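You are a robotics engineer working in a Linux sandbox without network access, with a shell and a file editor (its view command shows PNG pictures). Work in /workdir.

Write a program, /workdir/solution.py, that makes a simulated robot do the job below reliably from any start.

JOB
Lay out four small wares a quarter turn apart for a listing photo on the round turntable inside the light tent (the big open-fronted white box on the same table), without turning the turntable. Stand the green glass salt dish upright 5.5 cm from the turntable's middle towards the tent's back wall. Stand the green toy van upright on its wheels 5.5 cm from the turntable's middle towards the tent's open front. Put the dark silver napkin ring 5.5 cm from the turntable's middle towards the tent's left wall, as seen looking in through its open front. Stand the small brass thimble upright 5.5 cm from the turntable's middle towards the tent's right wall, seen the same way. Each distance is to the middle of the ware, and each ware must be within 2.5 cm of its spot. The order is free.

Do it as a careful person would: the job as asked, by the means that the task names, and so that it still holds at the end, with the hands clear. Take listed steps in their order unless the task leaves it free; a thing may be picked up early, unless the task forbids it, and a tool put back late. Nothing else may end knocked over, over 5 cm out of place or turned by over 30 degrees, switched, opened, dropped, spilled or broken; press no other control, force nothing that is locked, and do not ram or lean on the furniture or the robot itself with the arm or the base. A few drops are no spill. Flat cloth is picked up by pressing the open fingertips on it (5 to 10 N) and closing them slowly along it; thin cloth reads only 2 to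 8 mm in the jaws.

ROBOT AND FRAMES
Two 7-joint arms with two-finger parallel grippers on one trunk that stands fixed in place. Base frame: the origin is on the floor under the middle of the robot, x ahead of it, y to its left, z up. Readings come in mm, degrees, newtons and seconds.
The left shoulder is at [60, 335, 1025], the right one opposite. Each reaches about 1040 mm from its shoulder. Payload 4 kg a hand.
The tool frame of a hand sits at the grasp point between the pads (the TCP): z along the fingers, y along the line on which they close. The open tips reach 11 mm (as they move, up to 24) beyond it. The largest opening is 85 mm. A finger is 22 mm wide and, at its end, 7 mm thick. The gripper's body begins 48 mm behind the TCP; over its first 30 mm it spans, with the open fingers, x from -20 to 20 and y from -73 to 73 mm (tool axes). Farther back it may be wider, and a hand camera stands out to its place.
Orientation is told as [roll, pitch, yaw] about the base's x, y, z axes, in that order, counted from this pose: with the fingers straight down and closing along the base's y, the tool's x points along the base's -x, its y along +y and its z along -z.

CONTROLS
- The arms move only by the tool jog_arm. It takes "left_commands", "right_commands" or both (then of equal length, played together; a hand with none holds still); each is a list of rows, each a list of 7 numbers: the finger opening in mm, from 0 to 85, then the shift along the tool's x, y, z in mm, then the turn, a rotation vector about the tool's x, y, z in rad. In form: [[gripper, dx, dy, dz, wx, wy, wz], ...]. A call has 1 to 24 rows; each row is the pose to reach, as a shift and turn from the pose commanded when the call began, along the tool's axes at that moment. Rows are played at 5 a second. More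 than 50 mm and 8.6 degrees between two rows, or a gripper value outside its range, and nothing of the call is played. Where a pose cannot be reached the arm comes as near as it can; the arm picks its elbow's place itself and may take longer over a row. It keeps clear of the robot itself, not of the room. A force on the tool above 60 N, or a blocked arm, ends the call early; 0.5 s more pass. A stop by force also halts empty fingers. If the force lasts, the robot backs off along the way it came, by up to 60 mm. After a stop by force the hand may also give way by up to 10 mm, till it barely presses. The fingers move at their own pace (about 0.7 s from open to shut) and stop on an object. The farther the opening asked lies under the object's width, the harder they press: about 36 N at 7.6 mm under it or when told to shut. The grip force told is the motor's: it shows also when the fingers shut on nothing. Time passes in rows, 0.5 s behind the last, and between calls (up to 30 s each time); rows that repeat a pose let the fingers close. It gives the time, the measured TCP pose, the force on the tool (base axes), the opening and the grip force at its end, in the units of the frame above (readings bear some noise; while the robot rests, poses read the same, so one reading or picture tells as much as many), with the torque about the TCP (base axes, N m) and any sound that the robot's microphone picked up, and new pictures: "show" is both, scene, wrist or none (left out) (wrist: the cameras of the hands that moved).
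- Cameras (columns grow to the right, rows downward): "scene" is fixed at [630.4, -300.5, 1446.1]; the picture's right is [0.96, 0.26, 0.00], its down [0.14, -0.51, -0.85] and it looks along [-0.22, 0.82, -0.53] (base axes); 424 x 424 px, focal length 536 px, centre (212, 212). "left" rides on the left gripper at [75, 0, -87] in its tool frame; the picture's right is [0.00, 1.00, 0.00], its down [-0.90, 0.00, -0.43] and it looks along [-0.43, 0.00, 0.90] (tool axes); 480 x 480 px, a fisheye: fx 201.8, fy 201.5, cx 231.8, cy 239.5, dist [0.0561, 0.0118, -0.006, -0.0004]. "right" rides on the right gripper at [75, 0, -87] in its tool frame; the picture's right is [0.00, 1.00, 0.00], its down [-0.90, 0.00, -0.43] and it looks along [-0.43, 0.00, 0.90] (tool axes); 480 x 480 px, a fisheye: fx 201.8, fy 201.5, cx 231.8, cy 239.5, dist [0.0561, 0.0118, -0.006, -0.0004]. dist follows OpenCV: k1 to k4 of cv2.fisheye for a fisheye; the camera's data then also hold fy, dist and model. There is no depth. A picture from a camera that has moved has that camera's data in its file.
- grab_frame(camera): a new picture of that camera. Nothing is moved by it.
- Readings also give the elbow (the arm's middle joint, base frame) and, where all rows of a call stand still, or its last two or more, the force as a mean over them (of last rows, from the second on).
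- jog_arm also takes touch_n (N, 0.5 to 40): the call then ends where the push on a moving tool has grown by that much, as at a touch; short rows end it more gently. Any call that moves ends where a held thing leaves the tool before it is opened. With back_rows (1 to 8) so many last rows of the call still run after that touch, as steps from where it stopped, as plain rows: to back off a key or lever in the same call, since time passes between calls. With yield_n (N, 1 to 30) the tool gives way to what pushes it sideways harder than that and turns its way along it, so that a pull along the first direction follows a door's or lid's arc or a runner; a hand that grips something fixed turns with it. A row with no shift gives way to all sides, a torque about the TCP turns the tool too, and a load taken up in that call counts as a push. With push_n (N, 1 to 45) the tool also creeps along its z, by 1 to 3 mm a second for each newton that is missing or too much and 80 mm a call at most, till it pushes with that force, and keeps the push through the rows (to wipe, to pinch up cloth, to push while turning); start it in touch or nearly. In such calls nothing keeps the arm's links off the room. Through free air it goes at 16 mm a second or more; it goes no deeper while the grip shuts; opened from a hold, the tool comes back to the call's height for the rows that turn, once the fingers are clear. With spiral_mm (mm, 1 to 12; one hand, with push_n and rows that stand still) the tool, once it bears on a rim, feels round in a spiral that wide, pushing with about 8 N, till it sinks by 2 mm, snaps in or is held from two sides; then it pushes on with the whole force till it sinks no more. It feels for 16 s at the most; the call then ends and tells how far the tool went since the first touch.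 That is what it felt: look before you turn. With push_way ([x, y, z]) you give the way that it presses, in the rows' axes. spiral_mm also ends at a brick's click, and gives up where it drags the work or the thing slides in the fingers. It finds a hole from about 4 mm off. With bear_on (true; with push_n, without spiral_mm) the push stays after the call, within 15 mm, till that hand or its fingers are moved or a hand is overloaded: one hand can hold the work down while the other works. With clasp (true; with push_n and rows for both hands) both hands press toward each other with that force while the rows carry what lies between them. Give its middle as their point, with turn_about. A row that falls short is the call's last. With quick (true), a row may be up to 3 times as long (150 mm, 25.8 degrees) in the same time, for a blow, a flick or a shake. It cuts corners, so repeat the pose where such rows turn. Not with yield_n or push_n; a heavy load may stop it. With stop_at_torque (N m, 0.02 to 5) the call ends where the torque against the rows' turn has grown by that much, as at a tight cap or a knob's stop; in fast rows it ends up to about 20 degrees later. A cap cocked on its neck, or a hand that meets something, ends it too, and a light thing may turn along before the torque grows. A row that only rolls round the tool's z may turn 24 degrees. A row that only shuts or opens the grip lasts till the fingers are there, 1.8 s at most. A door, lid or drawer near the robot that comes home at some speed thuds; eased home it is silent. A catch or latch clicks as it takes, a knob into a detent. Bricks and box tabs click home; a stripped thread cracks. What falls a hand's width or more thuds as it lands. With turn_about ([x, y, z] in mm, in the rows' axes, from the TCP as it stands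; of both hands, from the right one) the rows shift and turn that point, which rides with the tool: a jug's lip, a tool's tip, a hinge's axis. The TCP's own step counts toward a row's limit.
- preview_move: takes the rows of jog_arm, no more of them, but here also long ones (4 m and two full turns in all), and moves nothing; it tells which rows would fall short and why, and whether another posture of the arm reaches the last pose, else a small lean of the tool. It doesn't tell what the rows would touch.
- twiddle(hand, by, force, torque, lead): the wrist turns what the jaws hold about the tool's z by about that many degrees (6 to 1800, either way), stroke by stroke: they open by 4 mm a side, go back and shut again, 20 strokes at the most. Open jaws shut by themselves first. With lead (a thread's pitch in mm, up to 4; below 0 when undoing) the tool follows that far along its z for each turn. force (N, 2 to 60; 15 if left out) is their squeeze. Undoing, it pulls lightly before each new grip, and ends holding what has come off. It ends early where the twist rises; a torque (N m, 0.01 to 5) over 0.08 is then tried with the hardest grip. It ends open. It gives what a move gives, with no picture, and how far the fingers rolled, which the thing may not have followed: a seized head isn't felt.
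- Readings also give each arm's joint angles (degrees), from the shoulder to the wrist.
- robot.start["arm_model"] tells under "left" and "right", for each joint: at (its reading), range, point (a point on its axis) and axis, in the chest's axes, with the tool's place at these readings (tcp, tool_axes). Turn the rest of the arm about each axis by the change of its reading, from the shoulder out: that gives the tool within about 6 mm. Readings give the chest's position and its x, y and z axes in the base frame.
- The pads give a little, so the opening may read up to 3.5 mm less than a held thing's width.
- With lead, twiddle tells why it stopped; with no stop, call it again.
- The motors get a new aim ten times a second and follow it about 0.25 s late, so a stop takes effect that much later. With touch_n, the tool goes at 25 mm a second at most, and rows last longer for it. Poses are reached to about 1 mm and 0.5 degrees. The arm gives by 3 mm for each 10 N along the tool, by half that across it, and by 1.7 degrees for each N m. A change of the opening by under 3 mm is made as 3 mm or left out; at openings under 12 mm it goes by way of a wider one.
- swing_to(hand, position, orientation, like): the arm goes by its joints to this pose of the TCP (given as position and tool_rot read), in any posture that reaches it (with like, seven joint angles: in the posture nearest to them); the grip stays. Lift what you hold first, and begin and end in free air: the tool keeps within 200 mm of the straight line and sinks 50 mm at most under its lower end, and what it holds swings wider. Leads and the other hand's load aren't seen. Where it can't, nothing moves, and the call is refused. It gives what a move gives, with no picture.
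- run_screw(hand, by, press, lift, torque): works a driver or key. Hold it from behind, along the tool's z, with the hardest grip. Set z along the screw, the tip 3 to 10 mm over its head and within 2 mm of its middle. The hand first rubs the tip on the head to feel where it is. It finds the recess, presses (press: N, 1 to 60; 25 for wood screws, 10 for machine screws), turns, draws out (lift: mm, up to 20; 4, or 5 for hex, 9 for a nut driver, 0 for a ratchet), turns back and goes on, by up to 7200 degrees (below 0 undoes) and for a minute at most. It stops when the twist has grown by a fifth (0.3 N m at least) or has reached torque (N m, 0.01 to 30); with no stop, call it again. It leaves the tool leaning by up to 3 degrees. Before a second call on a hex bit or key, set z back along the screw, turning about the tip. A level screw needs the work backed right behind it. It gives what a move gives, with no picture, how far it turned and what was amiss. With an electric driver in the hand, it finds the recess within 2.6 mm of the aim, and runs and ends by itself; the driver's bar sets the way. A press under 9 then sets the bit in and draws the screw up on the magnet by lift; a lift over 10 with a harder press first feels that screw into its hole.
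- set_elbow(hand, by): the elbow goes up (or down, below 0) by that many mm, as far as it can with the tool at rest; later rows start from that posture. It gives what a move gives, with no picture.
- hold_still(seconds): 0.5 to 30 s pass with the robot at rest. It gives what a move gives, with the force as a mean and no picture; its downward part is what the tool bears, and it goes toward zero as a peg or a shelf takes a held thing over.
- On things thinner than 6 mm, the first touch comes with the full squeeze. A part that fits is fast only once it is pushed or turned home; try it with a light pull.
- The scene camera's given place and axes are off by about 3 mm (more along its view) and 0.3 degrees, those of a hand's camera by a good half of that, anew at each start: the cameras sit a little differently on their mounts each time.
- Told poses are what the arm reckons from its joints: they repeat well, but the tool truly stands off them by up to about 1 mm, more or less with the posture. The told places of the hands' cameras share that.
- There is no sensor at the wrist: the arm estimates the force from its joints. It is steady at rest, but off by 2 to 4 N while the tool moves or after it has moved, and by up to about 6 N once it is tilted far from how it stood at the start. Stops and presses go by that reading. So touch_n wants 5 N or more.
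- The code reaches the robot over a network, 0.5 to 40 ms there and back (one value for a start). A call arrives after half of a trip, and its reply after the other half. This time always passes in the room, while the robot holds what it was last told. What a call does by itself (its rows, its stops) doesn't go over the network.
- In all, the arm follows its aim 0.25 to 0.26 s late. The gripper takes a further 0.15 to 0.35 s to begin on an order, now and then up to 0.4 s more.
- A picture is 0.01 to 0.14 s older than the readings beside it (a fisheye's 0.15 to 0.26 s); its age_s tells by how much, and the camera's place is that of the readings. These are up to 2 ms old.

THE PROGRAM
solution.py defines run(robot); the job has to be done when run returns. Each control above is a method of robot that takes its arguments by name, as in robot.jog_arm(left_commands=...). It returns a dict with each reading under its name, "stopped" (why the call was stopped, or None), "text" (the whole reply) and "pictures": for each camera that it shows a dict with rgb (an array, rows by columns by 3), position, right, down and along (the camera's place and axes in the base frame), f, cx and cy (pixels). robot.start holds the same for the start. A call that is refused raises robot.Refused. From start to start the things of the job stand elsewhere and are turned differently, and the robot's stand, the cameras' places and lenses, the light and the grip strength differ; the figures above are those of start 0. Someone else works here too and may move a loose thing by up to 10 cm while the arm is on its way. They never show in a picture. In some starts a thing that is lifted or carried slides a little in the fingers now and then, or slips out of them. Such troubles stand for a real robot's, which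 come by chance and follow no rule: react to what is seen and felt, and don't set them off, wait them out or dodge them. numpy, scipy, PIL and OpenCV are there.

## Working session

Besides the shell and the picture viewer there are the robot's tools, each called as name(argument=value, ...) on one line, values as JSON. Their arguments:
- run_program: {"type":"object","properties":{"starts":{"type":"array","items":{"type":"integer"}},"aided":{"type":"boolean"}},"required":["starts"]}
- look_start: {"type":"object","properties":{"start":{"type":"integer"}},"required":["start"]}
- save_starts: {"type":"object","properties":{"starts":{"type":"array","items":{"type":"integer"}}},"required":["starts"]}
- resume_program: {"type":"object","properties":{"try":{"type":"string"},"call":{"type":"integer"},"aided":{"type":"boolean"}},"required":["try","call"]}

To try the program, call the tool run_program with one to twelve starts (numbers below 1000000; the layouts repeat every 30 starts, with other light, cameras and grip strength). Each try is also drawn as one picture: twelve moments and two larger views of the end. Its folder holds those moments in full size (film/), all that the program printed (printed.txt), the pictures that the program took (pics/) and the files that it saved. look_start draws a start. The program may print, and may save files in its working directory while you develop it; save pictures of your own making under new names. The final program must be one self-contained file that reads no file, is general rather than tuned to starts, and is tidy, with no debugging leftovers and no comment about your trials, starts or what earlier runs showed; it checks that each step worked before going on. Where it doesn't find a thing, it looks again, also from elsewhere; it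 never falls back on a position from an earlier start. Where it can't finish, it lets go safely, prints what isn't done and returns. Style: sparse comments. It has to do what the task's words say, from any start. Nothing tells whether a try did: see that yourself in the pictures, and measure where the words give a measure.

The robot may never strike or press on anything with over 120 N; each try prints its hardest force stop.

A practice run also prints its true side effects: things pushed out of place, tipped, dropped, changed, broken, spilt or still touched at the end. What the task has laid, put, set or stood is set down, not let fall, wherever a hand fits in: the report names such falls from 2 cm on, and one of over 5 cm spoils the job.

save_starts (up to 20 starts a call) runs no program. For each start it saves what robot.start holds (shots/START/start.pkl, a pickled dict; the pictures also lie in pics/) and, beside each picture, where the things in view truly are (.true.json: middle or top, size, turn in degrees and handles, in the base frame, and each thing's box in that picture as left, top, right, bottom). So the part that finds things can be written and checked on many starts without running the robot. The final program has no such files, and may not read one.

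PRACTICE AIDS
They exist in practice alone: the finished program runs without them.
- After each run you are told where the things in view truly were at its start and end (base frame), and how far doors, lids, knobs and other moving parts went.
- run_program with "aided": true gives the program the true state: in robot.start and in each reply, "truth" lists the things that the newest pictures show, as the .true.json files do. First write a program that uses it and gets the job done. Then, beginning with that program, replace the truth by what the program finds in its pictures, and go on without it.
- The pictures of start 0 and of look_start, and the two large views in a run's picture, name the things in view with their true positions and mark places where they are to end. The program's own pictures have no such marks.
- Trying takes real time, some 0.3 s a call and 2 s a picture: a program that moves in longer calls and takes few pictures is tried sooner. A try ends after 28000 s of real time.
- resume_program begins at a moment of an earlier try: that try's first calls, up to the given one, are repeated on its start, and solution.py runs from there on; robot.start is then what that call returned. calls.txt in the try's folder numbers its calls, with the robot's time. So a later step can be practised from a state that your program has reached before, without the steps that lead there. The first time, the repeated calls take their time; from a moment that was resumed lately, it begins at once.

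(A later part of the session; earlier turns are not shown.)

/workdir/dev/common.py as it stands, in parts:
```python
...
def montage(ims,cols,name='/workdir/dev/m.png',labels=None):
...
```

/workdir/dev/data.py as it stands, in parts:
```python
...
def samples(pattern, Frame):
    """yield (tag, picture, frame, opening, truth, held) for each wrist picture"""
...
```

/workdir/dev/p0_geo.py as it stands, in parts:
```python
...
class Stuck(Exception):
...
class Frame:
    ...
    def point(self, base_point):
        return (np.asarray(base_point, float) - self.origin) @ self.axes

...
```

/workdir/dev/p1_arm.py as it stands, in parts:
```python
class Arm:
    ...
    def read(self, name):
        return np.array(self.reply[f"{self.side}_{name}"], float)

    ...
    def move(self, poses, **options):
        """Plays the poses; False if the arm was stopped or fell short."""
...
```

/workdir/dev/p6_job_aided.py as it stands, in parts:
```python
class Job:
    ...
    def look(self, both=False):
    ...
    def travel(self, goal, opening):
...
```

```bash
cd /workdir; cat dev/p5_plan.py dev/p6_job_aided.py dev/logger.py dev/common.py dev/data.py
```

```text
class Planner:
    def __init__(self, arm, wares):
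        self.arm, self.wares = arm, wares
        self.other_arm = np.zeros((1, 3))

    def low_gap(self, spheres, poses, but=None):
        points = placed(spheres, poses)
        gaps = [furniture_gap(points)] + [w.gap(points) for w in self.wares if w is not but and w.middle is not None]
        return (np.min(gaps, 0) - spheres[:, 3]).min(1)

    def tall_gap(self, points, radii):
        other_arm = np.linalg.norm(points[..., None, :] - self.other_arm, axis=-1).min(-1) - 90
        return (np.minimum(box_gap(points, WALLS), other_arm) - radii).min()

    def side_gap(self, spheres, pose, ware):
        """Room for the hand as it comes down to `pose`, leaving out the ware and what that stands on."""
        points = placed(spheres, [raised(pose, z) for z in (0, 8, 16, 30, 50, 80)])
        low = furniture_gap(points) - spheres[:, 3]
        floor = points[..., 2] - spheres[:, 3] - level(points)
        low = np.where((spheres[:, 3] < 5) & (low > floor - 0.01) & (floor > 1.5), np.inf, low)
        others = [(w.gap(points) - spheres[:, 3]).min() for w in self.wares if w is not ware and w.middle is not None]
        return min(low.min(), self.tall_gap(points, spheres[:, 3]) - 4, *others)

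    def track(self, joints, poses, spheres):
        """The arm's joint angles along the poses, or None if it can't get by."""
        if self.tall_gap(placed(spheres, poses), spheres[:, 3]) < 6:
            return None
        track = self.arm.follow(joints, poses)
        if track is None or self.tall_gap(np.array([self.arm.limbs(j) for j in track]), 50) < 10:
            return None
        return track

    def over_things(self, poses, spheres, held, room):
        """The poses, raised where the hand or its load would pass too near a low thing."""
        poses = poses.copy()
        near = np.arange(len(poses))
        for _ in range(40):
            near = near[self.low_gap(spheres, poses[near], held) < room]
            if not len(near):
                way = np.r_[0, np.cumsum(np.linalg.norm(np.diff(poses[:, :2], axis=0), axis=1) + 3)]
                heights = ndimage.maximum_filter1d(poses[:, 2], 3)
                poses[:, 2] = (heights - 0.8 * abs(way - way[:, None])).max(1)
                return poses
            poses[near, 2] += 4
        return None

    def route(self, joints, start, goal, spheres, held=None):
        """Poses from start to goal, in and out of the tent by its front, and the joint angles at the end."""
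        pace, room = (20.0, 14.0) if held else (40.0, 25.0)
        swing = wrap(goal[3] - start[3])
        for change in [swing] + [swing - 360 * np.sign(swing)] * int(abs(swing) > 40):
            end = np.array([*goal[:3], start[3] + change, goal[4]])
            first, last = (np.array([p[0], min(p[1], PORCH), *p[2:]]) for p in (start, end))
            hub = [np.array([40, -330, max(start[2], end[2]), *p[3:]]) for p in (start, end)]
            ways = [[first, last], [first, np.r_[last[:3], first[3:]], last], [first, np.r_[first[:3], last[3:]], last],
                    [first, *hub, last]]
            if np.linalg.norm(end[:2] - start[:2]) < 130 or min(start[1], end[1]) > PORCH > -999 and max(abs(start[0]), abs(end[0])) < 200:
                ways.insert(0, [])
            for via in ways:
                poses = self.over_things(np.vstack([start, steps(start, via + [end], pace)]), spheres, held, room)
                if poses is None:
                    continue
                poses = steps(start, list(poses), pace + 5)
                track = self.track(joints, poses, spheres)
                if track is not None:
                    return poses, track[-1]
        return None

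    def reach_cost(self, pose):
        shoulder = self.arm.links(self.arm.model["at"])[0][1]
        reach = np.linalg.norm(pose[:3] - 310 * tool_axes(*pose[3:])[:, 2] - shoulder)
        return np.inf if not 262 < reach < 722 else max(340 - reach, reach - 680, 0) / 4

    def grips(self, ware):
        """Poses at which the jaws can take the upright ware."""
        headings = range(0, 360, 15) if ware.is_round else [bearing(ware.axes[:, 0]) + h for h in (0, 180)]
        for lean in ware.leans:
            for heading in headings:
                tip = ware.middle + UP * max(ware.tip_height, 3.5 + 11 * np.sin(np.radians(lean)) - ware.half[2])
                along = tool_axes(heading, lean)[:, 2]
                depth = (ware.half[2] - (tip - ware.middle)[2]) * (0.9 if ware.half[0] == 30 else 0.5)
                shift = along * (1, 1, 0) / -along[2] * depth
                yield np.array([*(tip + shift - along * finger_reach(ware.width)), heading, lean])

    def transfers(self, ware, spot):
        """(cost, opening, pose to take the ware at, pose to set it down at), the best first."""
        options = []
        goal = np.array([*spot, level(np.array(spot)) + ware.half[2]])
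        here = self.arm.pose()
        for take in self.grips(ware):
            cost = self.reach_cost(take) + abs(wrap(take[3] - 90)) / 15 + 2 * ware.leans.index(take[4])
            if np.linalg.norm(here[:2] - take[:2]) < 40:
                cost += min(3, np.linalg.norm(wrap(here[3:] - take[3:])))
            if not np.isfinite(cost):
                continue
            rooms = [(self.side_gap(hand_spheres(o), take, ware), o) for o in np.minimum(ware.width + np.array((24, 16, 11)), 85)]
            crowding, opening = min((max(12 - gap, 0) * 2 + 4 * i + 1000 * (gap < 1.5), o) for i, (gap, o) in enumerate(rooms))
            if crowding > 500:
                continue
            for heading in (90, 70, 110):
                put = np.array([*(goal + turn(UP, heading - take[3]) @ (take[:3] - ware.middle)), heading, take[4]])
                gap = self.side_gap(hand_spheres(min(ware.width + 14, 85)), put, ware)
                if gap > 1.5:
                    options.append((cost + crowding + max(8 - gap, 0) * 2 + abs(heading - 90) / 4 + self.reach_cost(put), opening, take, put))
        return sorted(options, key=lambda option: option[0])

    def loaded(self, ware, take):
        """The hand's spheres, with the ware in its jaws."""
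        load = (ware.corners() - take[:3]) @ tool_axes(*take[3:])
        return np.vstack([hand_spheres(ware.width), np.c_[load, np.zeros(len(load))]])

    def plan(self, ware, spot):
        for _, opening, take, put in self.transfers(ware, spot)[:30]:
            spheres = hand_spheres(opening)
            there = self.route(self.arm.read("joint angles"), self.arm.pose(), raised(take, 70), spheres)
            if there is None:
                continue
            down = self.track(there[1], steps(raised(take, 70), [take]), spheres)
            if down is None:
                continue
            carry = self.route(down[-1], take, put, self.loaded(ware, take), ware)
            if carry is not None and self.track(carry[1], [put, raised(put, 60)], spheres) is not None:
                return opening, take, put
        return None


class Job:
    def __init__(self, robot):
        self.robot = robot
        self.wares = make_wares()
        views = [View(p, Frame(), 85) for p in robot.start["pictures"].values()]
        self.tent, _ = fit_tent(views, guess_tent(views))
        self.frame = Frame(*self.tent)
        sides = ("left", "right") if self.tent[1] > 0 else ("right", "left")
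        self.arm, self.idle = (Arm(robot, side, self.frame) for side in sides)
        self.planner = Planner(self.arm, self.wares)

    def park(self):
        pose = self.idle.pose()
        if pose[0] > -200:
            away = self.frame.vector((-0.15, -np.sign(self.tent[1]), 0)) * 280
            self.idle.go(pose + (*away, 0, 0))
        joints = self.idle.read("joint angles")
        points, _, tcp, _ = self.idle.links(joints)
        self.planner.other_arm = np.vstack([self.idle.limbs(joints), np.linspace(points[5], tcp, 6)])

    def look(self, both=False):
        reply = self.robot.grab_frame(camera=self.arm.side)
        for t in reply["truth"]:
            for w in self.wares:
                if w.name == t["name"]:
                    w.middle, w.axes = self.frame.point(t["centre"]), turn(UP, t["yaw"] - self.tent[2])
                    w.middle[2] = level(w.middle) + w.half[2]
                    if t["tilt"] > 5:
                        print("TILTED", t)
                        raise Stuck("tilted")
        return View(reply["pictures"][self.arm.side], Frame(), self.arm.opening)

    def travel(self, goal, opening):
        way = self.planner.route(self.arm.read("joint angles"), self.arm.pose(), np.array(goal, float), hand_spheres(max(opening, self.arm.opening)))
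        if way is None:
            raise Stuck(f"no way to {goal}")
        self.arm.opening = opening
        ok = self.arm.move(way[0])
        if not ok:
            print("travel", self.arm.reply["text"])
        return ok

    def bring(self, ware):
        arm = self.arm
        for _ in range(4):
            plan = self.planner.plan(ware, ware.spot)
            if plan is None:
                raise Stuck(f"no plan for {ware.name}")
            opening, take, put = plan
            print(ware.name, opening, take.round(), put.round())
            before = ware.middle.copy()
            self.travel(raised(take, 70), opening)
            self.look()
            if np.linalg.norm(before - ware.middle) > 8:
                print("MOVED far", ware.name, before.round(), ware.middle.round())
                continue
            arm.go(raised(take, 35))
            self.look()
            if np.linalg.norm(before - ware.middle) > 8:
                print("MOVED near", ware.name, before.round(), ware.middle.round())
                continue
            break
        if not arm.go(take, pace=5, touch_n=8):
            print("touch", arm.reply["text"])
        width = arm.set_fingers(ware.width - 12)
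        self.robot.grab_frame(camera=arm.side)
        print(" grip", width, arm.read("grip_force"), arm.read("joint angles"))
        take[3] = arm.pose()[3]
        way = self.planner.route(arm.read("joint angles"), take, put, self.planner.loaded(ware, take), ware)
        ok = arm.move(way[0])
        self.robot.grab_frame(camera=arm.side)
        print(" carried", ok, len(way[0]), arm.read("gripper_width"), arm.reply["stopped"], arm.pose().round())
        if ok:
            arm.go(raised(put, 10), pace=8, touch_n=6) and arm.go(put, pace=1.5, touch_n=6)
            print(" down", arm.reply["stopped"], arm.read("contact_force"), (arm.frame.point(arm.read("position")) - put[:3]).round(1))
        arm.set_fingers(ware.width + 14)
        arm.go(raised(arm.pose(), 60), pace=20)
        self.look()
        print(" miss", ware.miss().round(1))

    def do(self):
        self.park()
        self.travel((50, -370, 1020, 90, 20), 85)
        view = self.look()
        self.tent, quality = fit_tent([view], self.tent)
        self.frame.__init__(*self.tent)
        print(self.tent, quality)
        self.look()
        for _ in range(9):
            todo = [w for w in self.wares if not w.in_place(12)]
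            if not todo:
                break
            self.bring(todo[0])
        self.travel((0, -130, 980, 90, 25), 85)
        self.look()
        self.travel((0, -300, 1020, 90, 30), 85)
        self.look()
        self.robot.grab_frame(camera="scene")


def run(robot):
    robot = Logged(robot)
    try:
        Job(robot).do()
    except Stuck as e:
        print("STUCK", e)
    finally:
        robot.save()

import pickle as _pickle
class Logged:
    def __init__(self, robot):
        self._r = robot; self.start = robot.start; self.Refused = robot.Refused; self.log = [("start", {}, robot.start)]
    def __getattr__(self, name):
        f = getattr(self._r, name)
        def call(**k):
            r = f(**k)
            self.log.append((name, k, r))
            return r
        return call
    def save(self):
        import copy
        out = []
        for n, k, r in self.log:
            r = dict(r)
            if r.get("pictures"):
                r["pictures"] = {c: {**p, "rgb": cv2.imencode(".png", p["rgb"])[1]} for c, p in r["pictures"].items()}
            out.append((n, k, r))
        _pickle.dump(out, open("log.pkl", "wb"))
import pickle, json, glob, numpy as np, os
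def load(i):
    s=pickle.load(open(f'/workdir/shots/{i}/start.pkl','rb'))
    T={}
    for c in ['scene','left','right']:
        for t in json.load(open(f'/workdir/shots/{i}/pics/000_{c}.true.json'))['things']:
            T.setdefault(t['name'],t).setdefault('in',[]).append(c[0])
    return s,T
import cv2
def project(cam,P):
    P=np.asarray(P,float)-cam['position']
    x=P@np.asarray(cam['right']); y=P@np.asarray(cam['down']); z=P@np.asarray(cam['along'])
    if cam.get('model')=='fisheye':
        r=np.hypot(x,y)+1e-9; th=np.arctan2(r,z); k=cam['dist']; t2=th*th
        d=th*(1+t2*(k[0]+t2*(k[1]+t2*(k[2]+t2*k[3]))))
        return np.stack([cam['cx']+cam['f']*d*x/r,cam['cy']+cam['fy']*d*y/r],-1)
    return np.stack([cam['cx']+cam['f']*x/z,cam['cy']+cam['f']*y/z],-1)
def tentframe(T):
    tt=T['photo turntable top']; c=np.array(tt['top']); a=np.radians(tt['yaw'])
    R=np.array([[np.cos(a),np.sin(a),0],[-np.sin(a),np.cos(a),0],[0,0,1]])
    c=np.array([c[0],c[1],0])
    return lambda p: np.asarray(p,float)@R+c
def overlay(cam,lines,S=3,col=(255,0,0)):
    im=cv2.resize(cam['rgb'],None,fx=S,fy=S,interpolation=cv2.INTER_CUBIC)
    for L in lines:
        L=np.asarray(L,float)
        pts=np.concatenate([np.linspace(a,b,20) for a,b in zip(L[:-1],L[1:])])
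        q=(project(cam,pts)+.5)*S-.5
        cv2.polylines(im,[np.round(q*16).astype(np.int32)],False,col,1,cv2.LINE_AA,4)
    return im
def loadlog(run):
    d=glob.glob(f'/workdir/runs/{run}*')[0]
    L=pickle.load(open(d+'/log.pkl','rb'))
    for n,k,r in L:
        for p in (r.get('pictures') or {}).values():
            p['rgb']=cv2.imdecode(p['rgb'],1)
    return L
def things(r):
    t=r.get('truth') or []
    if isinstance(t,dict): t=t['things']
    return {x['name']:x for x in t}
def montage(ims,cols,name='/workdir/dev/m.png',labels=None):
    from PIL import Image, ImageDraw
    h=max(i.shape[0] for i in ims); w=max(i.shape[1] for i in ims)
    W=Image.new('RGB',(w*cols,h*((len(ims)+cols-1)//cols)))
    for j,im in enumerate(ims):
        im=Image.fromarray(im)
        if labels: ImageDraw.Draw(im).text((3,3),str(labels[j]),fill='red',font_size=16)
        W.paste(im,(w*(j%cols),h*(j//cols)))
    W.save(name)
def things_of(r,F):
    out={}
    for x in r.get('truth') or []:
        if x['name']=='glass salt dish' and (F.point(x['centre'])[0]>340 and F.point(x['centre'])[1]>-200): continue
        out.setdefault(x['name'],x)
    return out
def frames(run):
    L=loadlog(run); tt=things(L[0][2])['photo turntable top']
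    side='left' if tt['top'][1]>0 else 'right'
    return L,(tt['top'][0],tt['top'][1],tt['yaw']),side
from common import *
def samples(pattern, Frame):
    """yield (tag, picture, frame, opening, truth, held) for each wrist picture"""
    for d in sorted(glob.glob(f'/workdir/runs/{pattern}')):
        L=pickle.load(open(d+'/log.pkl','rb'))
        st=int(d.split('start')[-1]); T0=load(st%30)[1]
        tt=T0['photo turntable top']; side='left' if tt['top'][1]>0 else 'right'
        F=Frame(*tt['top'][:2],tt['yaw']); w=85; g=0
        for i,(n,k,r) in enumerate(L):
            if side+'_gripper_width' in r: w=r[side+'_gripper_width']; g=r[side+'_grip_force']
            p=(r.get('pictures') or {}).get(side)
            if p is None or i==0: continue
            p=dict(p); p['rgb']=cv2.imdecode(p['rgb'],1)
            yield f"{os.path.basename(d).replace('_start','/')}:{i}",p,F,min(w,85),r,g>5
```

```bash
cd /workdir/dev; cat > t_v0.py <<'E'
exec(open('p0_geo.py').read()); exec(open('p2_tent.py').read()); exec(open('p3_ware.py').read())
from data import *
S=list(samples('005_start3',Frame))
print(len(S))
montage([s[1]['rgb'] for s in S[:12]],4,labels=[s[0] for s in S])
print(S[0][4]['truth'][:3])
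E
python t_v0.py
```

```text
24
[{'name': 'glass salt dish', 'centre': [364.0, 527.0, 814.0], 'size': [60.0, 60.0, 28.0], 'yaw': -44.0, 'tilt': 0, 'foot_top_z': [800.0, 828.0]}, {'name': 'photo turntable top', 'top': [636.0, 608.0, 852.0], 'size': [140.0, 140.0], 'yaw': -45.0}, {'name': 'silver napkin ring', 'centre': [350.0, 334.0, 812.0], 'size': [42.0, 42.0, 25.0], 'yaw': 135.0, 'tilt': 0, 'foot_top_z': [800.0, 825.0]}]
```

View /workdir/dev/m.png

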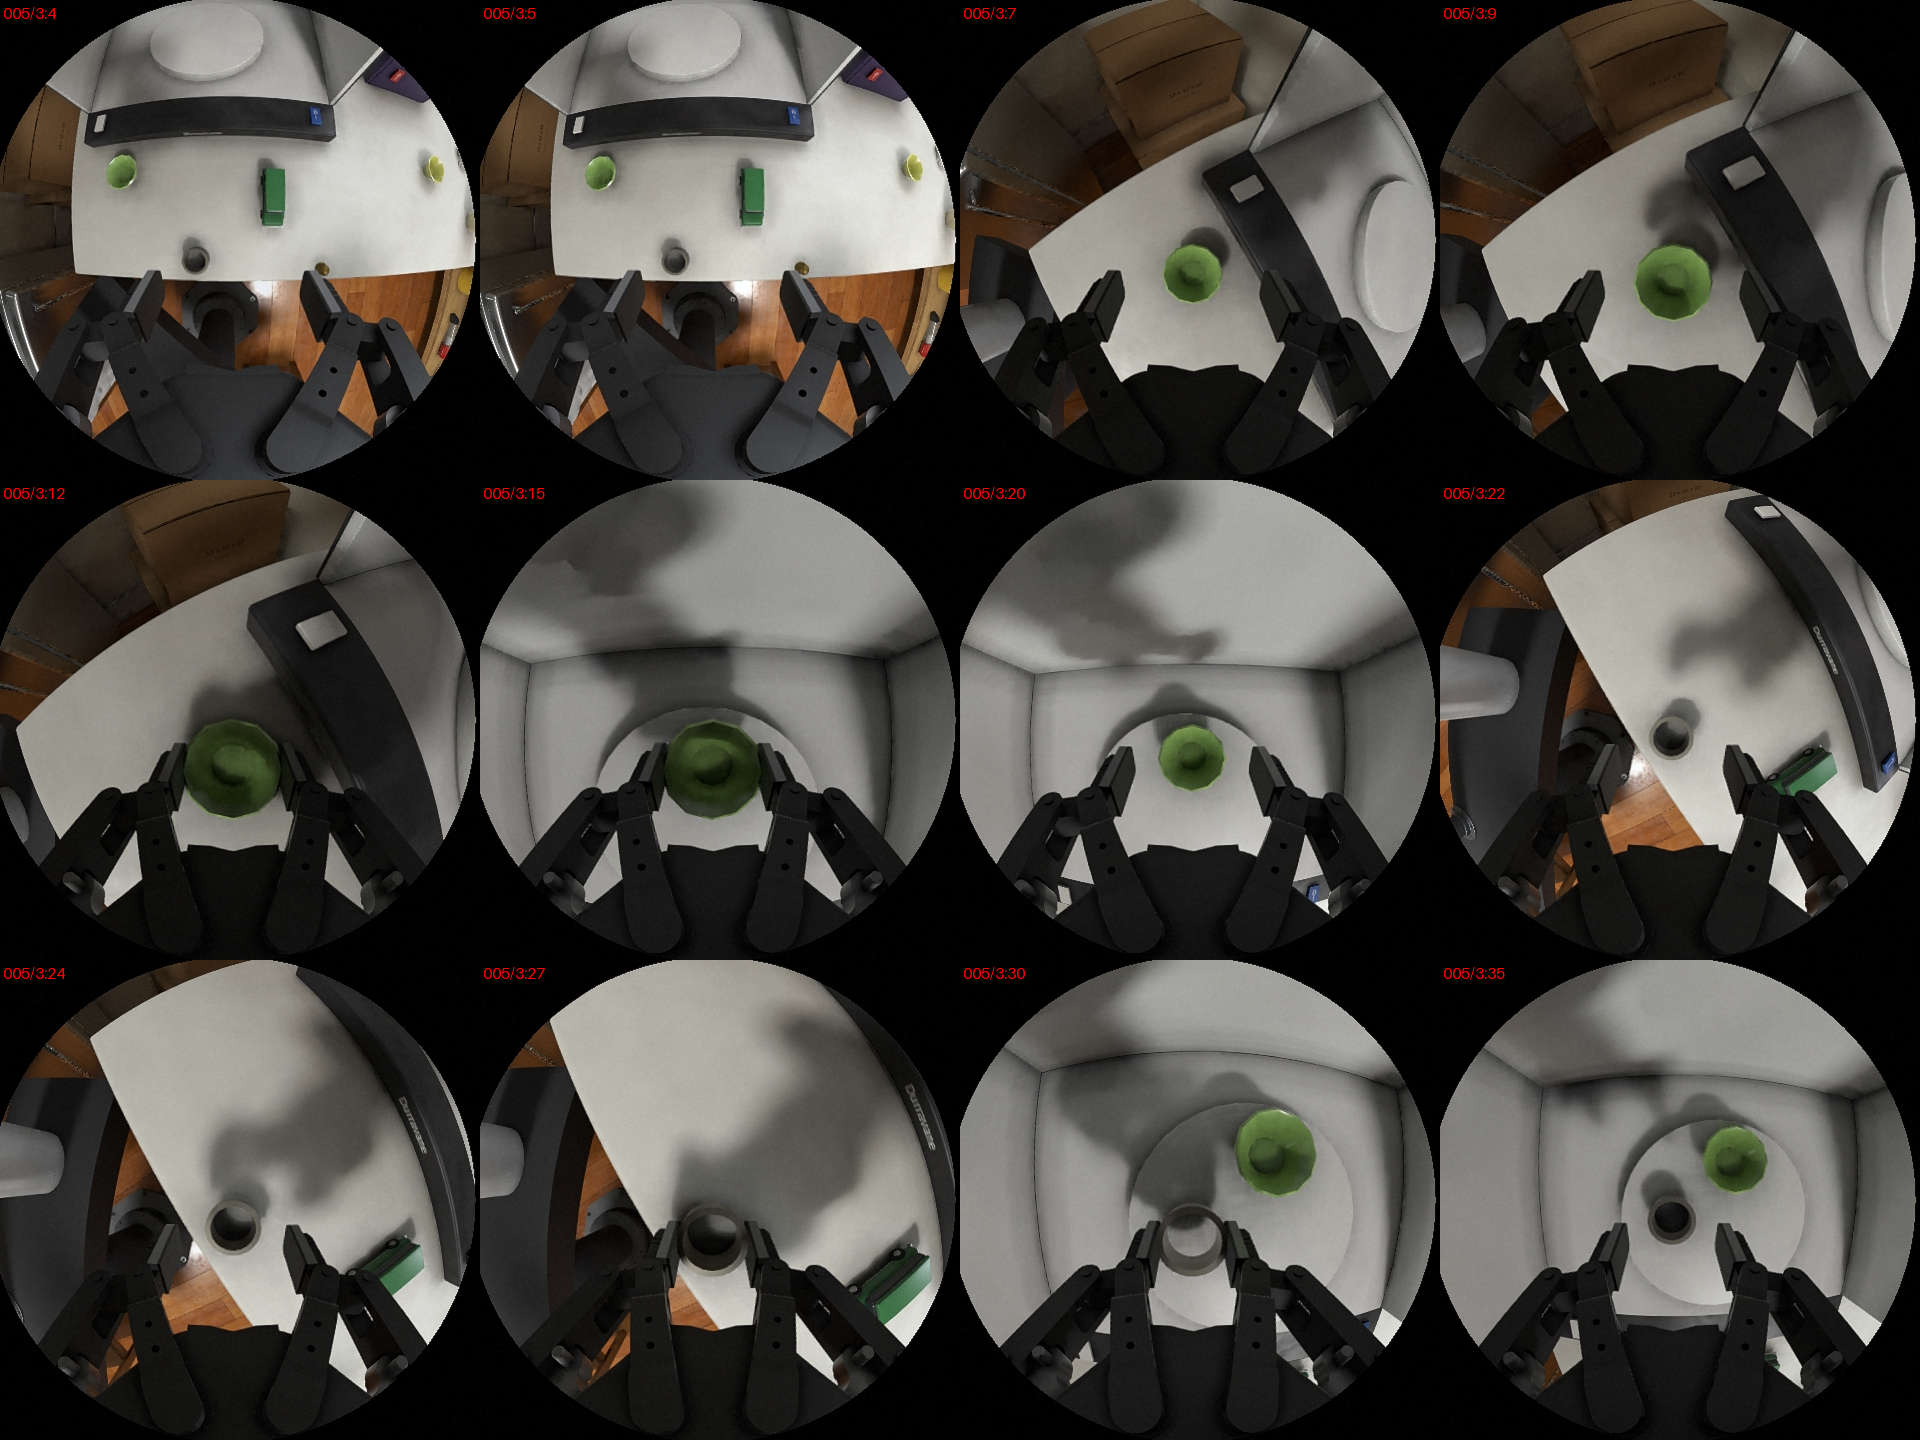

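```bash
cd /workdir/dev; python - <<'E'
s=open('p6_job_aided.py').read()
s=s.replace('''        reply = self.robot.grab_frame(camera=self.arm.side)
        for t in reply["truth"]:
''','''        self.robot.hold_still(seconds=0.5)
        reply = self.robot.grab_frame(camera=self.arm.side)
        for t in reply["truth"]:
            p = self.frame.point(t.get("centre", (0, 0, 0)))
            if p[0] > 340 and p[1] > -200:
                continue
''')
s=s.replace("(50, -370, 1020, 90, 20)","(50, -440, 1030, 90, 12)")
s=s.replace("        self.look()\n        for _ in range(9)","        self.travel((50, -330, 1060, 90, 25), 85)\n        self.look()\n        for _ in range(9)")
s=s.replace("        self.robot.grab_frame(camera=arm.side)\n        print(\" carried\"","        print(\" carried\"")
s=s.replace("        ok = arm.move(way[0])\n        print(\" carried\"","        if way is None:\n            raise Stuck('no carry')\n        ok = arm.move(way[0])\n        print(\" carried\"")
s=s.replace('''        self.travel((0, -300, 1020, 90, 30), 85)''','''        self.travel((-60, -200, 950, 70, 45), 85)
        self.look()
        self.travel((60, -200, 950, 110, 45), 85)
        self.look()
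        self.travel((0, -300, 1020, 90, 30), 85)''')
s=s.replace("print(","note(")
s+='''

def note(*a):
    print(*a, file=open("notes.txt", "a"))
'''
open('p6_job_aided.py','w').write(s)
E
cat p0_geo.py p1_arm.py p2_tent.py p3_ware.py p5_plan.py logger.py p6_job_aided.py > ../solution.py; python -c "import ast;ast.parse(open('../solution.py').read())"
```

```text
(no output)
```

run_program(starts=[33,36,39,40,44,47,54,57,62,69], aided=true)

```text
start 33: the program ran to its end; ended at 122 s after 93 calls; force stops 0; side effects: none; picture: runs/006_start33/film.png
truly, at the start (base frame, mm): glass salt dish middle [364.0, 527.0, 814.0], turned -44.0 degrees; photo turntable top top [636.0, 608.0, 852.0], turned -45.0 degrees; silver napkin ring middle [350.0, 334.0, 812.0], turned 135.0 degrees; brass thimble middle [489.0, 172.0, 812.0], turned 73.0 degrees; toy van middle [507.0, 320.0, 817.0], turned -135.0 degrees; photo turntable middle [636.0, 608.0, 842.0], turned to -0.0 degrees (shut 0.0, open 180.0); tent light switch middle [396.0, 622.0, 836.0], turned to -7.0 degrees (shut -7.0, open 7.0); light tent middle [630.0, 602.0, 1015.0], turned -45.0 degrees; turntable switch middle [651.0, 368.0, 836.0], turned to -7.0 degrees (shut -7.0, open 7.0)
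truly, at the end (base frame, mm): glass salt dish middle [677.0, 649.0, 866.0], turned 167.0 degrees; photo turntable top top [636.0, 608.0, 852.0], turned -45.0 degrees; silver napkin ring middle [599.0, 650.0, 864.0], turned 75.0 degrees; brass thimble middle [676.0, 571.0, 864.0], turned 74.0 degrees; toy van middle [599.0, 572.0, 869.0], turned -135.0 degrees; photo turntable middle [636.0, 608.0, 842.0], turned to -0.1 degrees (shut 0.0, open 180.0); tent light switch middle [396.0, 622.0, 836.0], turned to -7.0 degrees (shut -7.0, open 7.0); turntable switch middle [651.0, 368.0, 836.0], turned to -7.0 degrees (shut -7.0, open 7.0); light tent middle [630.0, 602.0, 1015.0], turned -45.0 degrees
truly, parts that move: photo turntable turns from 0 (shut) to 180 (open) degrees: -0 at the start, -0.1 to -0 on the way, -0.1 at the end; tent light switch turns from -7 (shut) to 7 (open) degrees: -7 at the start, -7 to -7 on the way, -7 at the end; turntable switch turns from -7 (shut) to 7 (open) degrees: -7 at the start, -7 to -7 on the way, -7 at the end; ultraviolet box lid turns from 0 (shut) to 100 (open) degrees: -0 at the start, -0 to -0 on the way, -0 at the end; ultraviolet box power switch turns from -7 (shut) to 7 (open) degrees: -7 at the start, -7 to -7 on the way, -7 at the end

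start 36: the program ran to its end; ended at 141 s after 119 calls; force stops 0; side effects: none; picture: runs/006_start36/film.png
truly, at the start (base frame, mm): glass salt dish middle [438.0, 482.0, 814.0], turned -53.0 degrees; photo turntable top top [672.0, 643.0, 852.0], turned -45.0 degrees; silver napkin ring middle [383.0, 437.0, 812.0], turned 135.0 degrees; brass thimble middle [603.0, 296.0, 812.0], turned 89.0 degrees; toy van middle [519.0, 361.0, 817.0], turned -135.0 degrees; photo turntable middle [672.0, 643.0, 842.0], turned to -0.0 degrees (shut 0.0, open 180.0); tent light switch middle [432.0, 658.0, 836.0], turned to -7.0 degrees (shut -7.0, open 7.0); turntable switch middle [686.0, 403.0, 836.0], turned to -7.0 degrees (shut -7.0, open 7.0); light tent middle [665.0, 637.0, 1015.0], turned -45.0 degrees
truly, at the end (base frame, mm): glass salt dish middle [712.0, 686.0, 866.0], turned -114.0 degrees; photo turntable top top [672.0, 643.0, 852.0], turned -46.0 degrees; silver napkin ring middle [633.0, 686.0, 864.0], turned 74.0 degrees; brass thimble middle [712.0, 608.0, 864.0], turned 57.0 degrees; toy van middle [634.0, 608.0, 869.0], turned -135.0 degrees; photo turntable middle [672.0, 643.0, 842.0], turned to -0.6 degrees (shut 0.0, open 180.0); tent light switch middle [432.0, 658.0, 836.0], turned to -7.0 degrees (shut -7.0, open 7.0); turntable switch middle [686.0, 403.0, 836.0], turned to -7.0 degrees (shut -7.0, open 7.0); light tent middle [665.0, 637.0, 1015.0], turned -45.0 degrees
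truly, parts that move: photo turntable turns from 0 (shut) to 180 (open) degrees: -0 at the start, -0.6 to 0.2 on the way, -0.6 at the end; tent light switch turns from -7 (shut) to 7 (open) degrees: -7 at the start, -7 to -7 on the way, -7 at the end; turntable switch turns from -7 (shut) to 7 (open) degrees: -7 at the start, -7 to -7 on the way, -7 at the end; ultraviolet box lid turns from 0 (shut) to 100 (open) degrees: -0 at the start, -0 to -0 on the way, -0 at the end; ultraviolet box power switch turns from -7 (shut) to 7 (open) degrees: -7 at the start, -7 to -7 on the way, -7 at the end

start 39: the program ran to its end; ended at 128 s after 106 calls; force stops 0; side effects: none; picture: runs/006_start39/film.png
truly, at the start (base frame, mm): glass salt dish middle [369.0, 462.0, 814.0], turned 50.0 degrees; photo turntable top top [672.0, 643.0, 852.0], turned -45.0 degrees; silver napkin ring middle [453.0, 364.0, 812.0], turned -132.0 degrees; brass thimble middle [587.0, 382.0, 812.0], turned 4.0 degrees; toy van middle [569.0, 187.0, 817.0], turned -135.0 degrees; photo turntable middle [672.0, 643.0, 842.0], turned to -0.0 degrees (shut 0.0, open 180.0); tent light switch middle [432.0, 658.0, 836.0], turned to -7.0 degrees (shut -7.0, open 7.0); light tent middle [665.0, 637.0, 1015.0], turned -45.0 degrees; turntable switch middle [686.0, 403.0, 836.0], turned to -7.0 degrees (shut -7.0, open 7.0)
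truly, at the end (base frame, mm): glass salt dish middle [713.0, 684.0, 866.0], turned -23.0 degrees; photo turntable top top [672.0, 643.0, 852.0], turned -44.0 degrees; silver napkin ring middle [634.0, 682.0, 864.0], turned -146.0 degrees; brass thimble middle [713.0, 606.0, 864.0], turned 5.0 degrees; toy van middle [635.0, 605.0, 869.0], turned -135.0 degrees; photo turntable middle [672.0, 643.0, 842.0], turned to 0.7 degrees (shut 0.0, open 180.0); turntable switch middle [686.0, 403.0, 836.0], turned to -7.0 degrees (shut -7.0, open 7.0); tent light switch middle [432.0, 658.0, 836.0], turned to -7.0 degrees (shut -7.0, open 7.0); light tent middle [665.0, 637.0, 1015.0], turned -45.0 degrees
truly, parts that move: photo turntable turns from 0 (shut) to 180 (open) degrees: -0 at the start, -0 to 0.7 on the way, 0.7 at the end; tent light switch turns from -7 (shut) to 7 (open) degrees: -7 at the start, -7 to -7 on the way, -7 at the end; turntable switch turns from -7 (shut) to 7 (open) degrees: -7 at the start, -7 to -7 on the way, -7 at the end; ultraviolet box lid turns from 0 (shut) to 100 (open) degrees: -0 at the start, -0 to -0 on the way, -0 at the end; ultraviolet box power switch turns from -7 (shut) to 7 (open) degrees: -7 at the start, -7 to -7 on the way, -7 at the end

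start 40: the program ran to its end; ended at 112 s after 85 calls; force stops 0; side effects: none; picture: runs/006_start40/film.png
truly, at the start (base frame, mm): glass salt dish middle [261.0, 409.0, 814.0], turned -44.0 degrees; photo turntable top top [636.0, 608.0, 852.0], turned -45.0 degrees; silver napkin ring middle [361.0, 337.0, 812.0], turned 129.0 degrees; brass thimble middle [523.0, 407.0, 812.0], turned 134.0 degrees; toy van middle [413.0, 267.0, 817.0], turned -135.0 degrees; photo turntable middle [636.0, 608.0, 842.0], turned to -0.0 degrees (shut 0.0, open 180.0); tent light switch middle [396.0, 622.0, 836.0], turned to -7.0 degrees (shut -7.0, open 7.0); light tent middle [630.0, 602.0, 1015.0], turned -45.0 degrees; turntable switch middle [651.0, 368.0, 836.0], turned to -7.0 degrees (shut -7.0, open 7.0)
truly, at the end (base frame, mm): glass salt dish middle [680.0, 651.0, 866.0], turned -149.0 degrees; photo turntable top top [636.0, 608.0, 852.0], turned -45.0 degrees; silver napkin ring middle [602.0, 650.0, 864.0], turned 70.0 degrees; brass thimble middle [679.0, 573.0, 864.0], turned 134.0 degrees; toy van middle [602.0, 574.0, 869.0], turned -135.0 degrees; photo turntable middle [636.0, 608.0, 842.0], turned to 0.3 degrees (shut 0.0, open 180.0); turntable switch middle [651.0, 368.0, 836.0], turned to -7.0 degrees (shut -7.0, open 7.0); tent light switch middle [396.0, 622.0, 836.0], turned to -7.0 degrees (shut -7.0, open 7.0); light tent middle [630.0, 602.0, 1015.0], turned -45.0 degrees
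truly, parts that move: photo turntable turns from 0 (shut) to 180 (open) degrees: -0 at the start, -0.1 to 0.3 on the way, 0.3 at the end; tent light switch turns from -7 (shut) to 7 (open) degrees: -7 at the start, -7 to -7 on the way, -7 at the end; turntable switch turns from -7 (shut) to 7 (open) degrees: -7 at the start, -7 to -7 on the way, -7 at the end; ultraviolet box lid turns from 0 (shut) to 100 (open) degrees: -0 at the start, -0 to -0 on the way, -0 at the end

start 44: the program ran to its end; ended at 113 s after 87 calls; force stops 0; side effects: none; picture: runs/006_start44/film.png
truly, at the start (base frame, mm): glass salt dish middle [327.0, 419.0, 814.0], turned -140.0 degrees; photo turntable top top [672.0, 643.0, 852.0], turned -45.0 degrees; silver napkin ring middle [437.0, 375.0, 812.0], turned -48.0 degrees; brass thimble middle [699.0, 313.0, 812.0], turned 4.0 degrees; toy van middle [513.0, 445.0, 817.0], turned -135.0 degrees; photo turntable middle [672.0, 643.0, 842.0], turned to -0.0 degrees (shut 0.0, open 180.0); tent light switch middle [432.0, 658.0, 836.0], turned to -7.0 degrees (shut -7.0, open 7.0); light tent middle [665.0, 637.0, 1015.0], turned -45.0 degrees; turntable switch middle [686.0, 403.0, 836.0], turned to -7.0 degrees (shut -7.0, open 7.0)
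truly, at the end (base frame, mm): glass salt dish middle [712.0, 683.0, 866.0], turned 146.0 degrees; photo turntable top top [672.0, 643.0, 852.0], turned -45.0 degrees; silver napkin ring middle [634.0, 683.0, 864.0], turned -62.0 degrees; brass thimble middle [711.0, 605.0, 864.0], turned 5.0 degrees; toy van middle [634.0, 606.0, 869.0], turned -135.0 degrees; photo turntable middle [672.0, 643.0, 842.0], turned to 0.0 degrees (shut 0.0, open 180.0); tent light switch middle [432.0, 658.0, 836.0], turned to -7.0 degrees (shut -7.0, open 7.0); turntable switch middle [686.0, 403.0, 836.0], turned to -7.0 degrees (shut -7.0, open 7.0); light tent middle [665.0, 637.0, 1015.0], turned -45.0 degrees
truly, parts that move: photo turntable turns from 0 (shut) to 180 (open) degrees: -0 at the start, -0.1 to -0 on the way, 0 at the end; tent light switch turns from -7 (shut) to 7 (open) degrees: -7 at the start, -7 to -7 on the way, -7 at the end; turntable switch turns from -7 (shut) to 7 (open) degrees: -7 at the start, -7 to -7 on the way, -7 at the end; ultraviolet box power switch turns from -7 (shut) to 7 (open) degrees: -7 at the start, -7 to -7 on the way, -7 at the end; ultraviolet box lid turns from 0 (shut) to 100 (open) degrees: -0 at the start, -0 to -0 on the way, -0 at the end

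start 47: the program ran to its end; ended at 116 s after 91 calls; force stops 0; side effects: none; picture: runs/006_start47/film.png
truly, at the start (base frame, mm): glass salt dish middle [641.0, -482.0, 814.0], turned 46.0 degrees; photo turntable top top [714.0, -743.0, 852.0], turned -135.0 degrees; silver napkin ring middle [467.0, -516.0, 812.0], turned -50.0 degrees; brass thimble middle [450.0, -848.0, 812.0], turned -15.0 degrees; toy van middle [339.0, -610.0, 817.0], turned 135.0 degrees; photo turntable middle [714.0, -743.0, 842.0], turned to -0.0 degrees (shut 0.0, open 180.0); turntable switch middle [474.0, -757.0, 836.0], turned to -7.0 degrees (shut -7.0, open 7.0); light tent middle [708.0, -736.0, 1015.0], turned -135.0 degrees; tent light switch middle [728.0, -502.0, 836.0], turned to -7.0 degrees (shut -7.0, open 7.0); ultraviolet box power switch middle [430.0, -968.0, 860.0], turned to -7.0 degrees (shut -7.0, open 7.0); microwave door middle [573.0, 270.0, 993.0], turned to 0.0 degrees (shut 0.0, open 100.0); microwave timer dial middle [716.0, 88.0, 949.0], turned to -0.0 degrees (shut 0.0, open 300.0)
truly, at the end (base frame, mm): glass salt dish middle [754.0, -782.0, 866.0], turned 42.0 degrees; photo turntable top top [714.0, -743.0, 852.0], turned -135.0 degrees; silver napkin ring middle [754.0, -704.0, 864.0], turned -50.0 degrees; brass thimble middle [676.0, -781.0, 864.0], turned -60.0 degrees; toy van middle [677.0, -704.0, 869.0], turned 134.0 degrees; photo turntable middle [714.0, -743.0, 842.0], turned to -0.1 degrees (shut 0.0, open 180.0); tent light switch middle [728.0, -502.0, 836.0], turned to -7.0 degrees (shut -7.0, open 7.0); turntable switch middle [474.0, -757.0, 836.0], turned to -7.0 degrees (shut -7.0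, open 7.0); light tent middle [708.0, -736.0, 1015.0], turned -135.0 degrees; microwave door middle [573.0, 270.0, 993.0], turned to 0.0 degrees (shut 0.0, open 100.0); microwave timer dial middle [716.0, 88.0, 949.0], turned to -0.0 degrees (shut 0.0, open 300.0)
truly, parts that move: photo turntable turns from 0 (shut) to 180 (open) degrees: -0 at the start, -0.2 to -0 on the way, -0.1 at the end; turntable switch turns from -7 (shut) to 7 (open) degrees: -7 at the start, -7 to -7 on the way, -7 at the end; tent light switch turns from -7 (shut) to 7 (open) degrees: -7 at the start, -7 to -7 on the way, -7 at the end; ultraviolet box power switch turns from -7 (shut) to 7 (open) degrees: -7 at the start, -7 to -7 on the way, -7 at the end; microwave door turns from 0 (shut) to 100 (open) degrees: 0 at the start, 0 to 0 on the way, 0 at the end; microwave timer dial turns from 0 (shut) to 300 (open) degrees: -0 at the start, -0 to -0 on the way, -0 at the end; ultraviolet box lid turns from 0 (shut) to 100 (open) degrees: -0 at the start, -0 to -0 on the way, -0 at the end

start 54: the program ran to its end; ended at 115 s after 85 calls; force stops 0; side effects: none; picture: runs/006_start54/film.png
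truly, at the start (base frame, mm): glass salt dish middle [506.0, -364.0, 814.0], turned 135.0 degrees; photo turntable top top [643.0, -672.0, 852.0], turned -135.0 degrees; silver napkin ring middle [363.0, -443.0, 812.0], turned -51.0 degrees; brass thimble middle [410.0, -489.0, 812.0], turned -118.0 degrees; toy van middle [243.0, -511.0, 817.0], turned 135.0 degrees; photo turntable middle [643.0, -672.0, 842.0], turned to -0.0 degrees (shut 0.0, open 180.0); turntable switch middle [403.0, -686.0, 836.0], turned to -7.0 degrees (shut -7.0, open 7.0); light tent middle [637.0, -665.0, 1015.0], turned -135.0 degrees; microwave timer dial middle [645.0, 159.0, 949.0], turned to -0.0 degrees (shut 0.0, open 300.0); tent light switch middle [658.0, -432.0, 836.0], turned to -7.0 degrees (shut -7.0, open 7.0); ultraviolet box power switch middle [360.0, -897.0, 860.0], turned to -7.0 degrees (shut -7.0, open 7.0); microwave door middle [502.0, 341.0, 993.0], turned to 0.0 degrees (shut 0.0, open 100.0)
truly, at the end (base frame, mm): glass salt dish middle [686.0, -704.0, 866.0], turned 158.0 degrees; photo turntable top top [643.0, -672.0, 852.0], turned -134.0 degrees; silver napkin ring middle [685.0, -627.0, 864.0], turned 12.0 degrees; brass thimble middle [609.0, -706.0, 864.0], turned -88.0 degrees; toy van middle [609.0, -628.0, 869.0], turned -45.0 degrees; photo turntable middle [643.0, -672.0, 842.0], turned to 0.8 degrees (shut 0.0, open 180.0); tent light switch middle [658.0, -432.0, 836.0], turned to -7.0 degrees (shut -7.0, open 7.0); light tent middle [637.0, -665.0, 1015.0], turned -135.0 degrees; turntable switch middle [403.0, -686.0, 836.0], turned to -7.0 degrees (shut -7.0, open 7.0); microwave timer dial middle [645.0, 159.0, 949.0], turned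 to -0.0 degrees (shut 0.0, open 300.0); microwave door middle [502.0, 341.0, 993.0], turned to 0.0 degrees (shut 0.0, open 100.0)
truly, parts that move: photo turntable turns from 0 (shut) to 180 (open) degrees: -0 at the start, -0 to 0.8 on the way, 0.8 at the end; turntable switch turns from -7 (shut) to 7 (open) degrees: -7 at the start, -7 to -7 on the way, -7 at the end; microwave timer dial turns from 0 (shut) to 300 (open) degrees: -0 at the start, -0 to -0 on the way, -0 at the end; tent light switch turns from -7 (shut) to 7 (open) degrees: -7 at the start, -7 to -7 on the way, -7 at the end; ultraviolet box power switch turns from -7 (shut) to 7 (open) degrees: -7 at the start, -7 to -7 on the way, -7 at the end; microwave door turns from 0 (shut) to 100 (open) degrees: 0 at the start, 0 to 0 on the way, 0 at the end

start 57: the program ran to its end; ended at 25 s after 20 calls; force stops 0; side effects: salt dish tipped; picture: runs/006_start57/film.png
truly, at the start (base frame, mm): glass salt dish middle [457.0, -370.0, 814.0], turned -46.0 degrees; photo turntable top top [643.0, -743.0, 852.0], turned -135.0 degrees; silver napkin ring middle [444.0, -556.0, 812.0], turned -48.0 degrees; brass thimble middle [406.0, -624.0, 812.0], turned 48.0 degrees; toy van middle [303.0, -645.0, 817.0], turned 135.0 degrees; photo turntable middle [643.0, -743.0, 842.0], turned to -0.0 degrees (shut 0.0, open 180.0); microwave power dial middle [645.0, 88.0, 1046.0], turned to 180.0 degrees (shut 0.0, open 180.0); microwave timer dial middle [645.0, 88.0, 949.0], turned to -0.0 degrees (shut 0.0, open 300.0); turntable switch middle [403.0, -757.0, 836.0], turned to -7.0 degrees (shut -7.0, open 7.0); microwave door middle [502.0, 270.0, 993.0], turned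 to 0.0 degrees (shut 0.0, open 100.0); tent light switch middle [658.0, -502.0, 836.0], turned to -7.0 degrees (shut -7.0, open 7.0)
truly, at the end (base frame, mm): glass salt dish middle [438.0, -468.0, 822.0], turned -30.0 degrees; photo turntable top top [643.0, -743.0, 852.0], turned -135.0 degrees; silver napkin ring middle [444.0, -556.0, 812.0], turned -48.0 degrees; brass thimble middle [406.0, -624.0, 812.0], turned 48.0 degrees; toy van middle [303.0, -645.0, 817.0], turned 135.0 degrees; photo turntable middle [643.0, -743.0, 842.0], turned to -0.0 degrees (shut 0.0, open 180.0); tent light switch middle [658.0, -502.0, 836.0], turned to -7.0 degrees (shut -7.0, open 7.0); turntable switch middle [403.0, -757.0, 836.0], turned to -7.0 degrees (shut -7.0, open 7.0); microwave power dial middle [645.0, 88.0, 1046.0], turned to 180.0 degrees (shut 0.0, open 180.0); light tent middle [637.0, -736.0, 1015.0], turned -135.0 degrees; microwave timer dial middle [645.0, 88.0, 949.0], turned to -0.0 degrees (shut 0.0, open 300.0); microwave door middle [502.0, 270.0, 993.0], turned to 0.0 degrees (shut 0.0, open 100.0)
truly, parts that move: photo turntable turns from 0 (shut) to 180 (open) degrees: -0 at the start, -0 to -0 on the way, -0 at the end; microwave power dial turns from 0 (shut) to 180 (open) degrees: 180 at the start, 180 to 180 on the way, 180 at the end; microwave timer dial turns from 0 (shut) to 300 (open) degrees: -0 at the start, -0 to -0 on the way, -0 at the end; turntable switch turns from -7 (shut) to 7 (open) degrees: -7 at the start, -7 to -7 on the way, -7 at the end; microwave door turns from 0 (shut) to 100 (open) degrees: 0 at the start, 0 to 0 on the way, 0 at the end; tent light switch turns from -7 (shut) to 7 (open) degrees: -7 at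 the start, -7 to -7 on the way, -7 at the end

start 62: the program ran to its end; ended at 122 s after 92 calls; force stops 0; side effects: none; picture: runs/006_start62/film.png
truly, at the start (base frame, mm): glass salt dish middle [343.0, 497.0, 814.0], turned -134.0 degrees; photo turntable top top [672.0, 643.0, 852.0], turned -45.0 degrees; silver napkin ring middle [382.0, 393.0, 812.0], turned 45.0 degrees; brass thimble middle [765.0, 231.0, 812.0], turned -154.0 degrees; toy van middle [536.0, 375.0, 817.0], turned -135.0 degrees; photo turntable middle [672.0, 643.0, 842.0], turned to -0.0 degrees (shut 0.0, open 180.0); tent light switch middle [432.0, 658.0, 836.0], turned to -7.0 degrees (shut -7.0, open 7.0)
truly, at the end (base frame, mm): glass salt dish middle [713.0, 683.0, 866.0], turned 151.0 degrees; photo turntable top top [672.0, 643.0, 852.0], turned -45.0 degrees; silver napkin ring middle [635.0, 683.0, 864.0], turned 0.0 degrees; brass thimble middle [713.0, 605.0, 864.0], turned -124.0 degrees; toy van middle [636.0, 607.0, 869.0], turned -135.0 degrees; photo turntable middle [672.0, 643.0, 842.0], turned to 0.0 degrees (shut 0.0, open 180.0); turntable switch middle [686.0, 403.0, 836.0], turned to -7.0 degrees (shut -7.0, open 7.0); tent light switch middle [432.0, 658.0, 836.0], turned to -7.0 degrees (shut -7.0, open 7.0); light tent middle [665.0, 637.0, 1015.0], turned -45.0 degrees
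truly, parts that move: photo turntable turns from 0 (shut) to 180 (open) degrees: -0 at the start, -0 to 0.5 on the way, 0 at the end; tent light switch turns from -7 (shut) to 7 (open) degrees: -7 at the start, -7 to -7 on the way, -7 at the end; turntable switch turns from -7 (shut) to 7 (open) degrees: -7 at the start, -7 to -7 on the way, -7 at the end; ultraviolet box power switch turns from -7 (shut) to 7 (open) degrees: -7 at the start, -7 to -7 on the way, -7 at the end; ultraviolet box lid turns from 0 (shut) to 100 (open) degrees: -0 at the start, -0 to -0 on the way, -0 at the end

start 69: the program ran to its end; ended at 114 s after 86 calls; force stops 0; side effects: none; picture: runs/006_start69/film.png
truly, at the start (base frame, mm): glass salt dish middle [369.0, 462.0, 814.0], turned 50.0 degrees; photo turntable top top [672.0, 643.0, 852.0], turned -45.0 degrees; silver napkin ring middle [453.0, 364.0, 812.0], turned -132.0 degrees; brass thimble middle [587.0, 382.0, 812.0], turned 4.0 degrees; toy van middle [569.0, 187.0, 817.0], turned -135.0 degrees; photo turntable middle [672.0, 643.0, 842.0], turned to -0.0 degrees (shut 0.0, open 180.0); tent light switch middle [432.0, 658.0, 836.0], turned to -7.0 degrees (shut -7.0, open 7.0); light tent middle [665.0, 637.0, 1015.0], turned -45.0 degrees
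truly, at the end (base frame, mm): glass salt dish middle [707.0, 685.0, 866.0], turned -13.0 degrees; photo turntable top top [672.0, 643.0, 852.0], turned -45.0 degrees; silver napkin ring middle [629.0, 685.0, 864.0], turned -146.0 degrees; brass thimble middle [708.0, 608.0, 864.0], turned 5.0 degrees; toy van middle [629.0, 607.0, 869.0], turned -135.0 degrees; photo turntable middle [672.0, 643.0, 842.0], turned to 0.1 degrees (shut 0.0, open 180.0); tent light switch middle [432.0, 658.0, 836.0], turned to -7.0 degrees (shut -7.0, open 7.0); turntable switch middle [686.0, 403.0, 836.0], turned to -7.0 degrees (shut -7.0, open 7.0); light tent middle [665.0, 637.0, 1015.0], turned -45.0 degrees
truly, parts that move: photo turntable turns from 0 (shut) to 180 (open) degrees: -0 at the start, -0 to 0.1 on the way, 0.1 at the end; tent light switch turns from -7 (shut) to 7 (open) degrees: -7 at the start, -7 to -7 on the way, -7 at the end; turntable switch turns from -7 (shut) to 7 (open) degrees: -7 at the start, -7 to -7 on the way, -7 at the end; ultraviolet box lid turns from 0 (shut) to 100 (open) degrees: -0 at the start, -0 to -0 on the way, -0 at the end; ultraviolet box power switch turns from -7 (shut) to 7 (open) degrees: -7 at the start, -7 to -7 on the way, -7 at the end
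```

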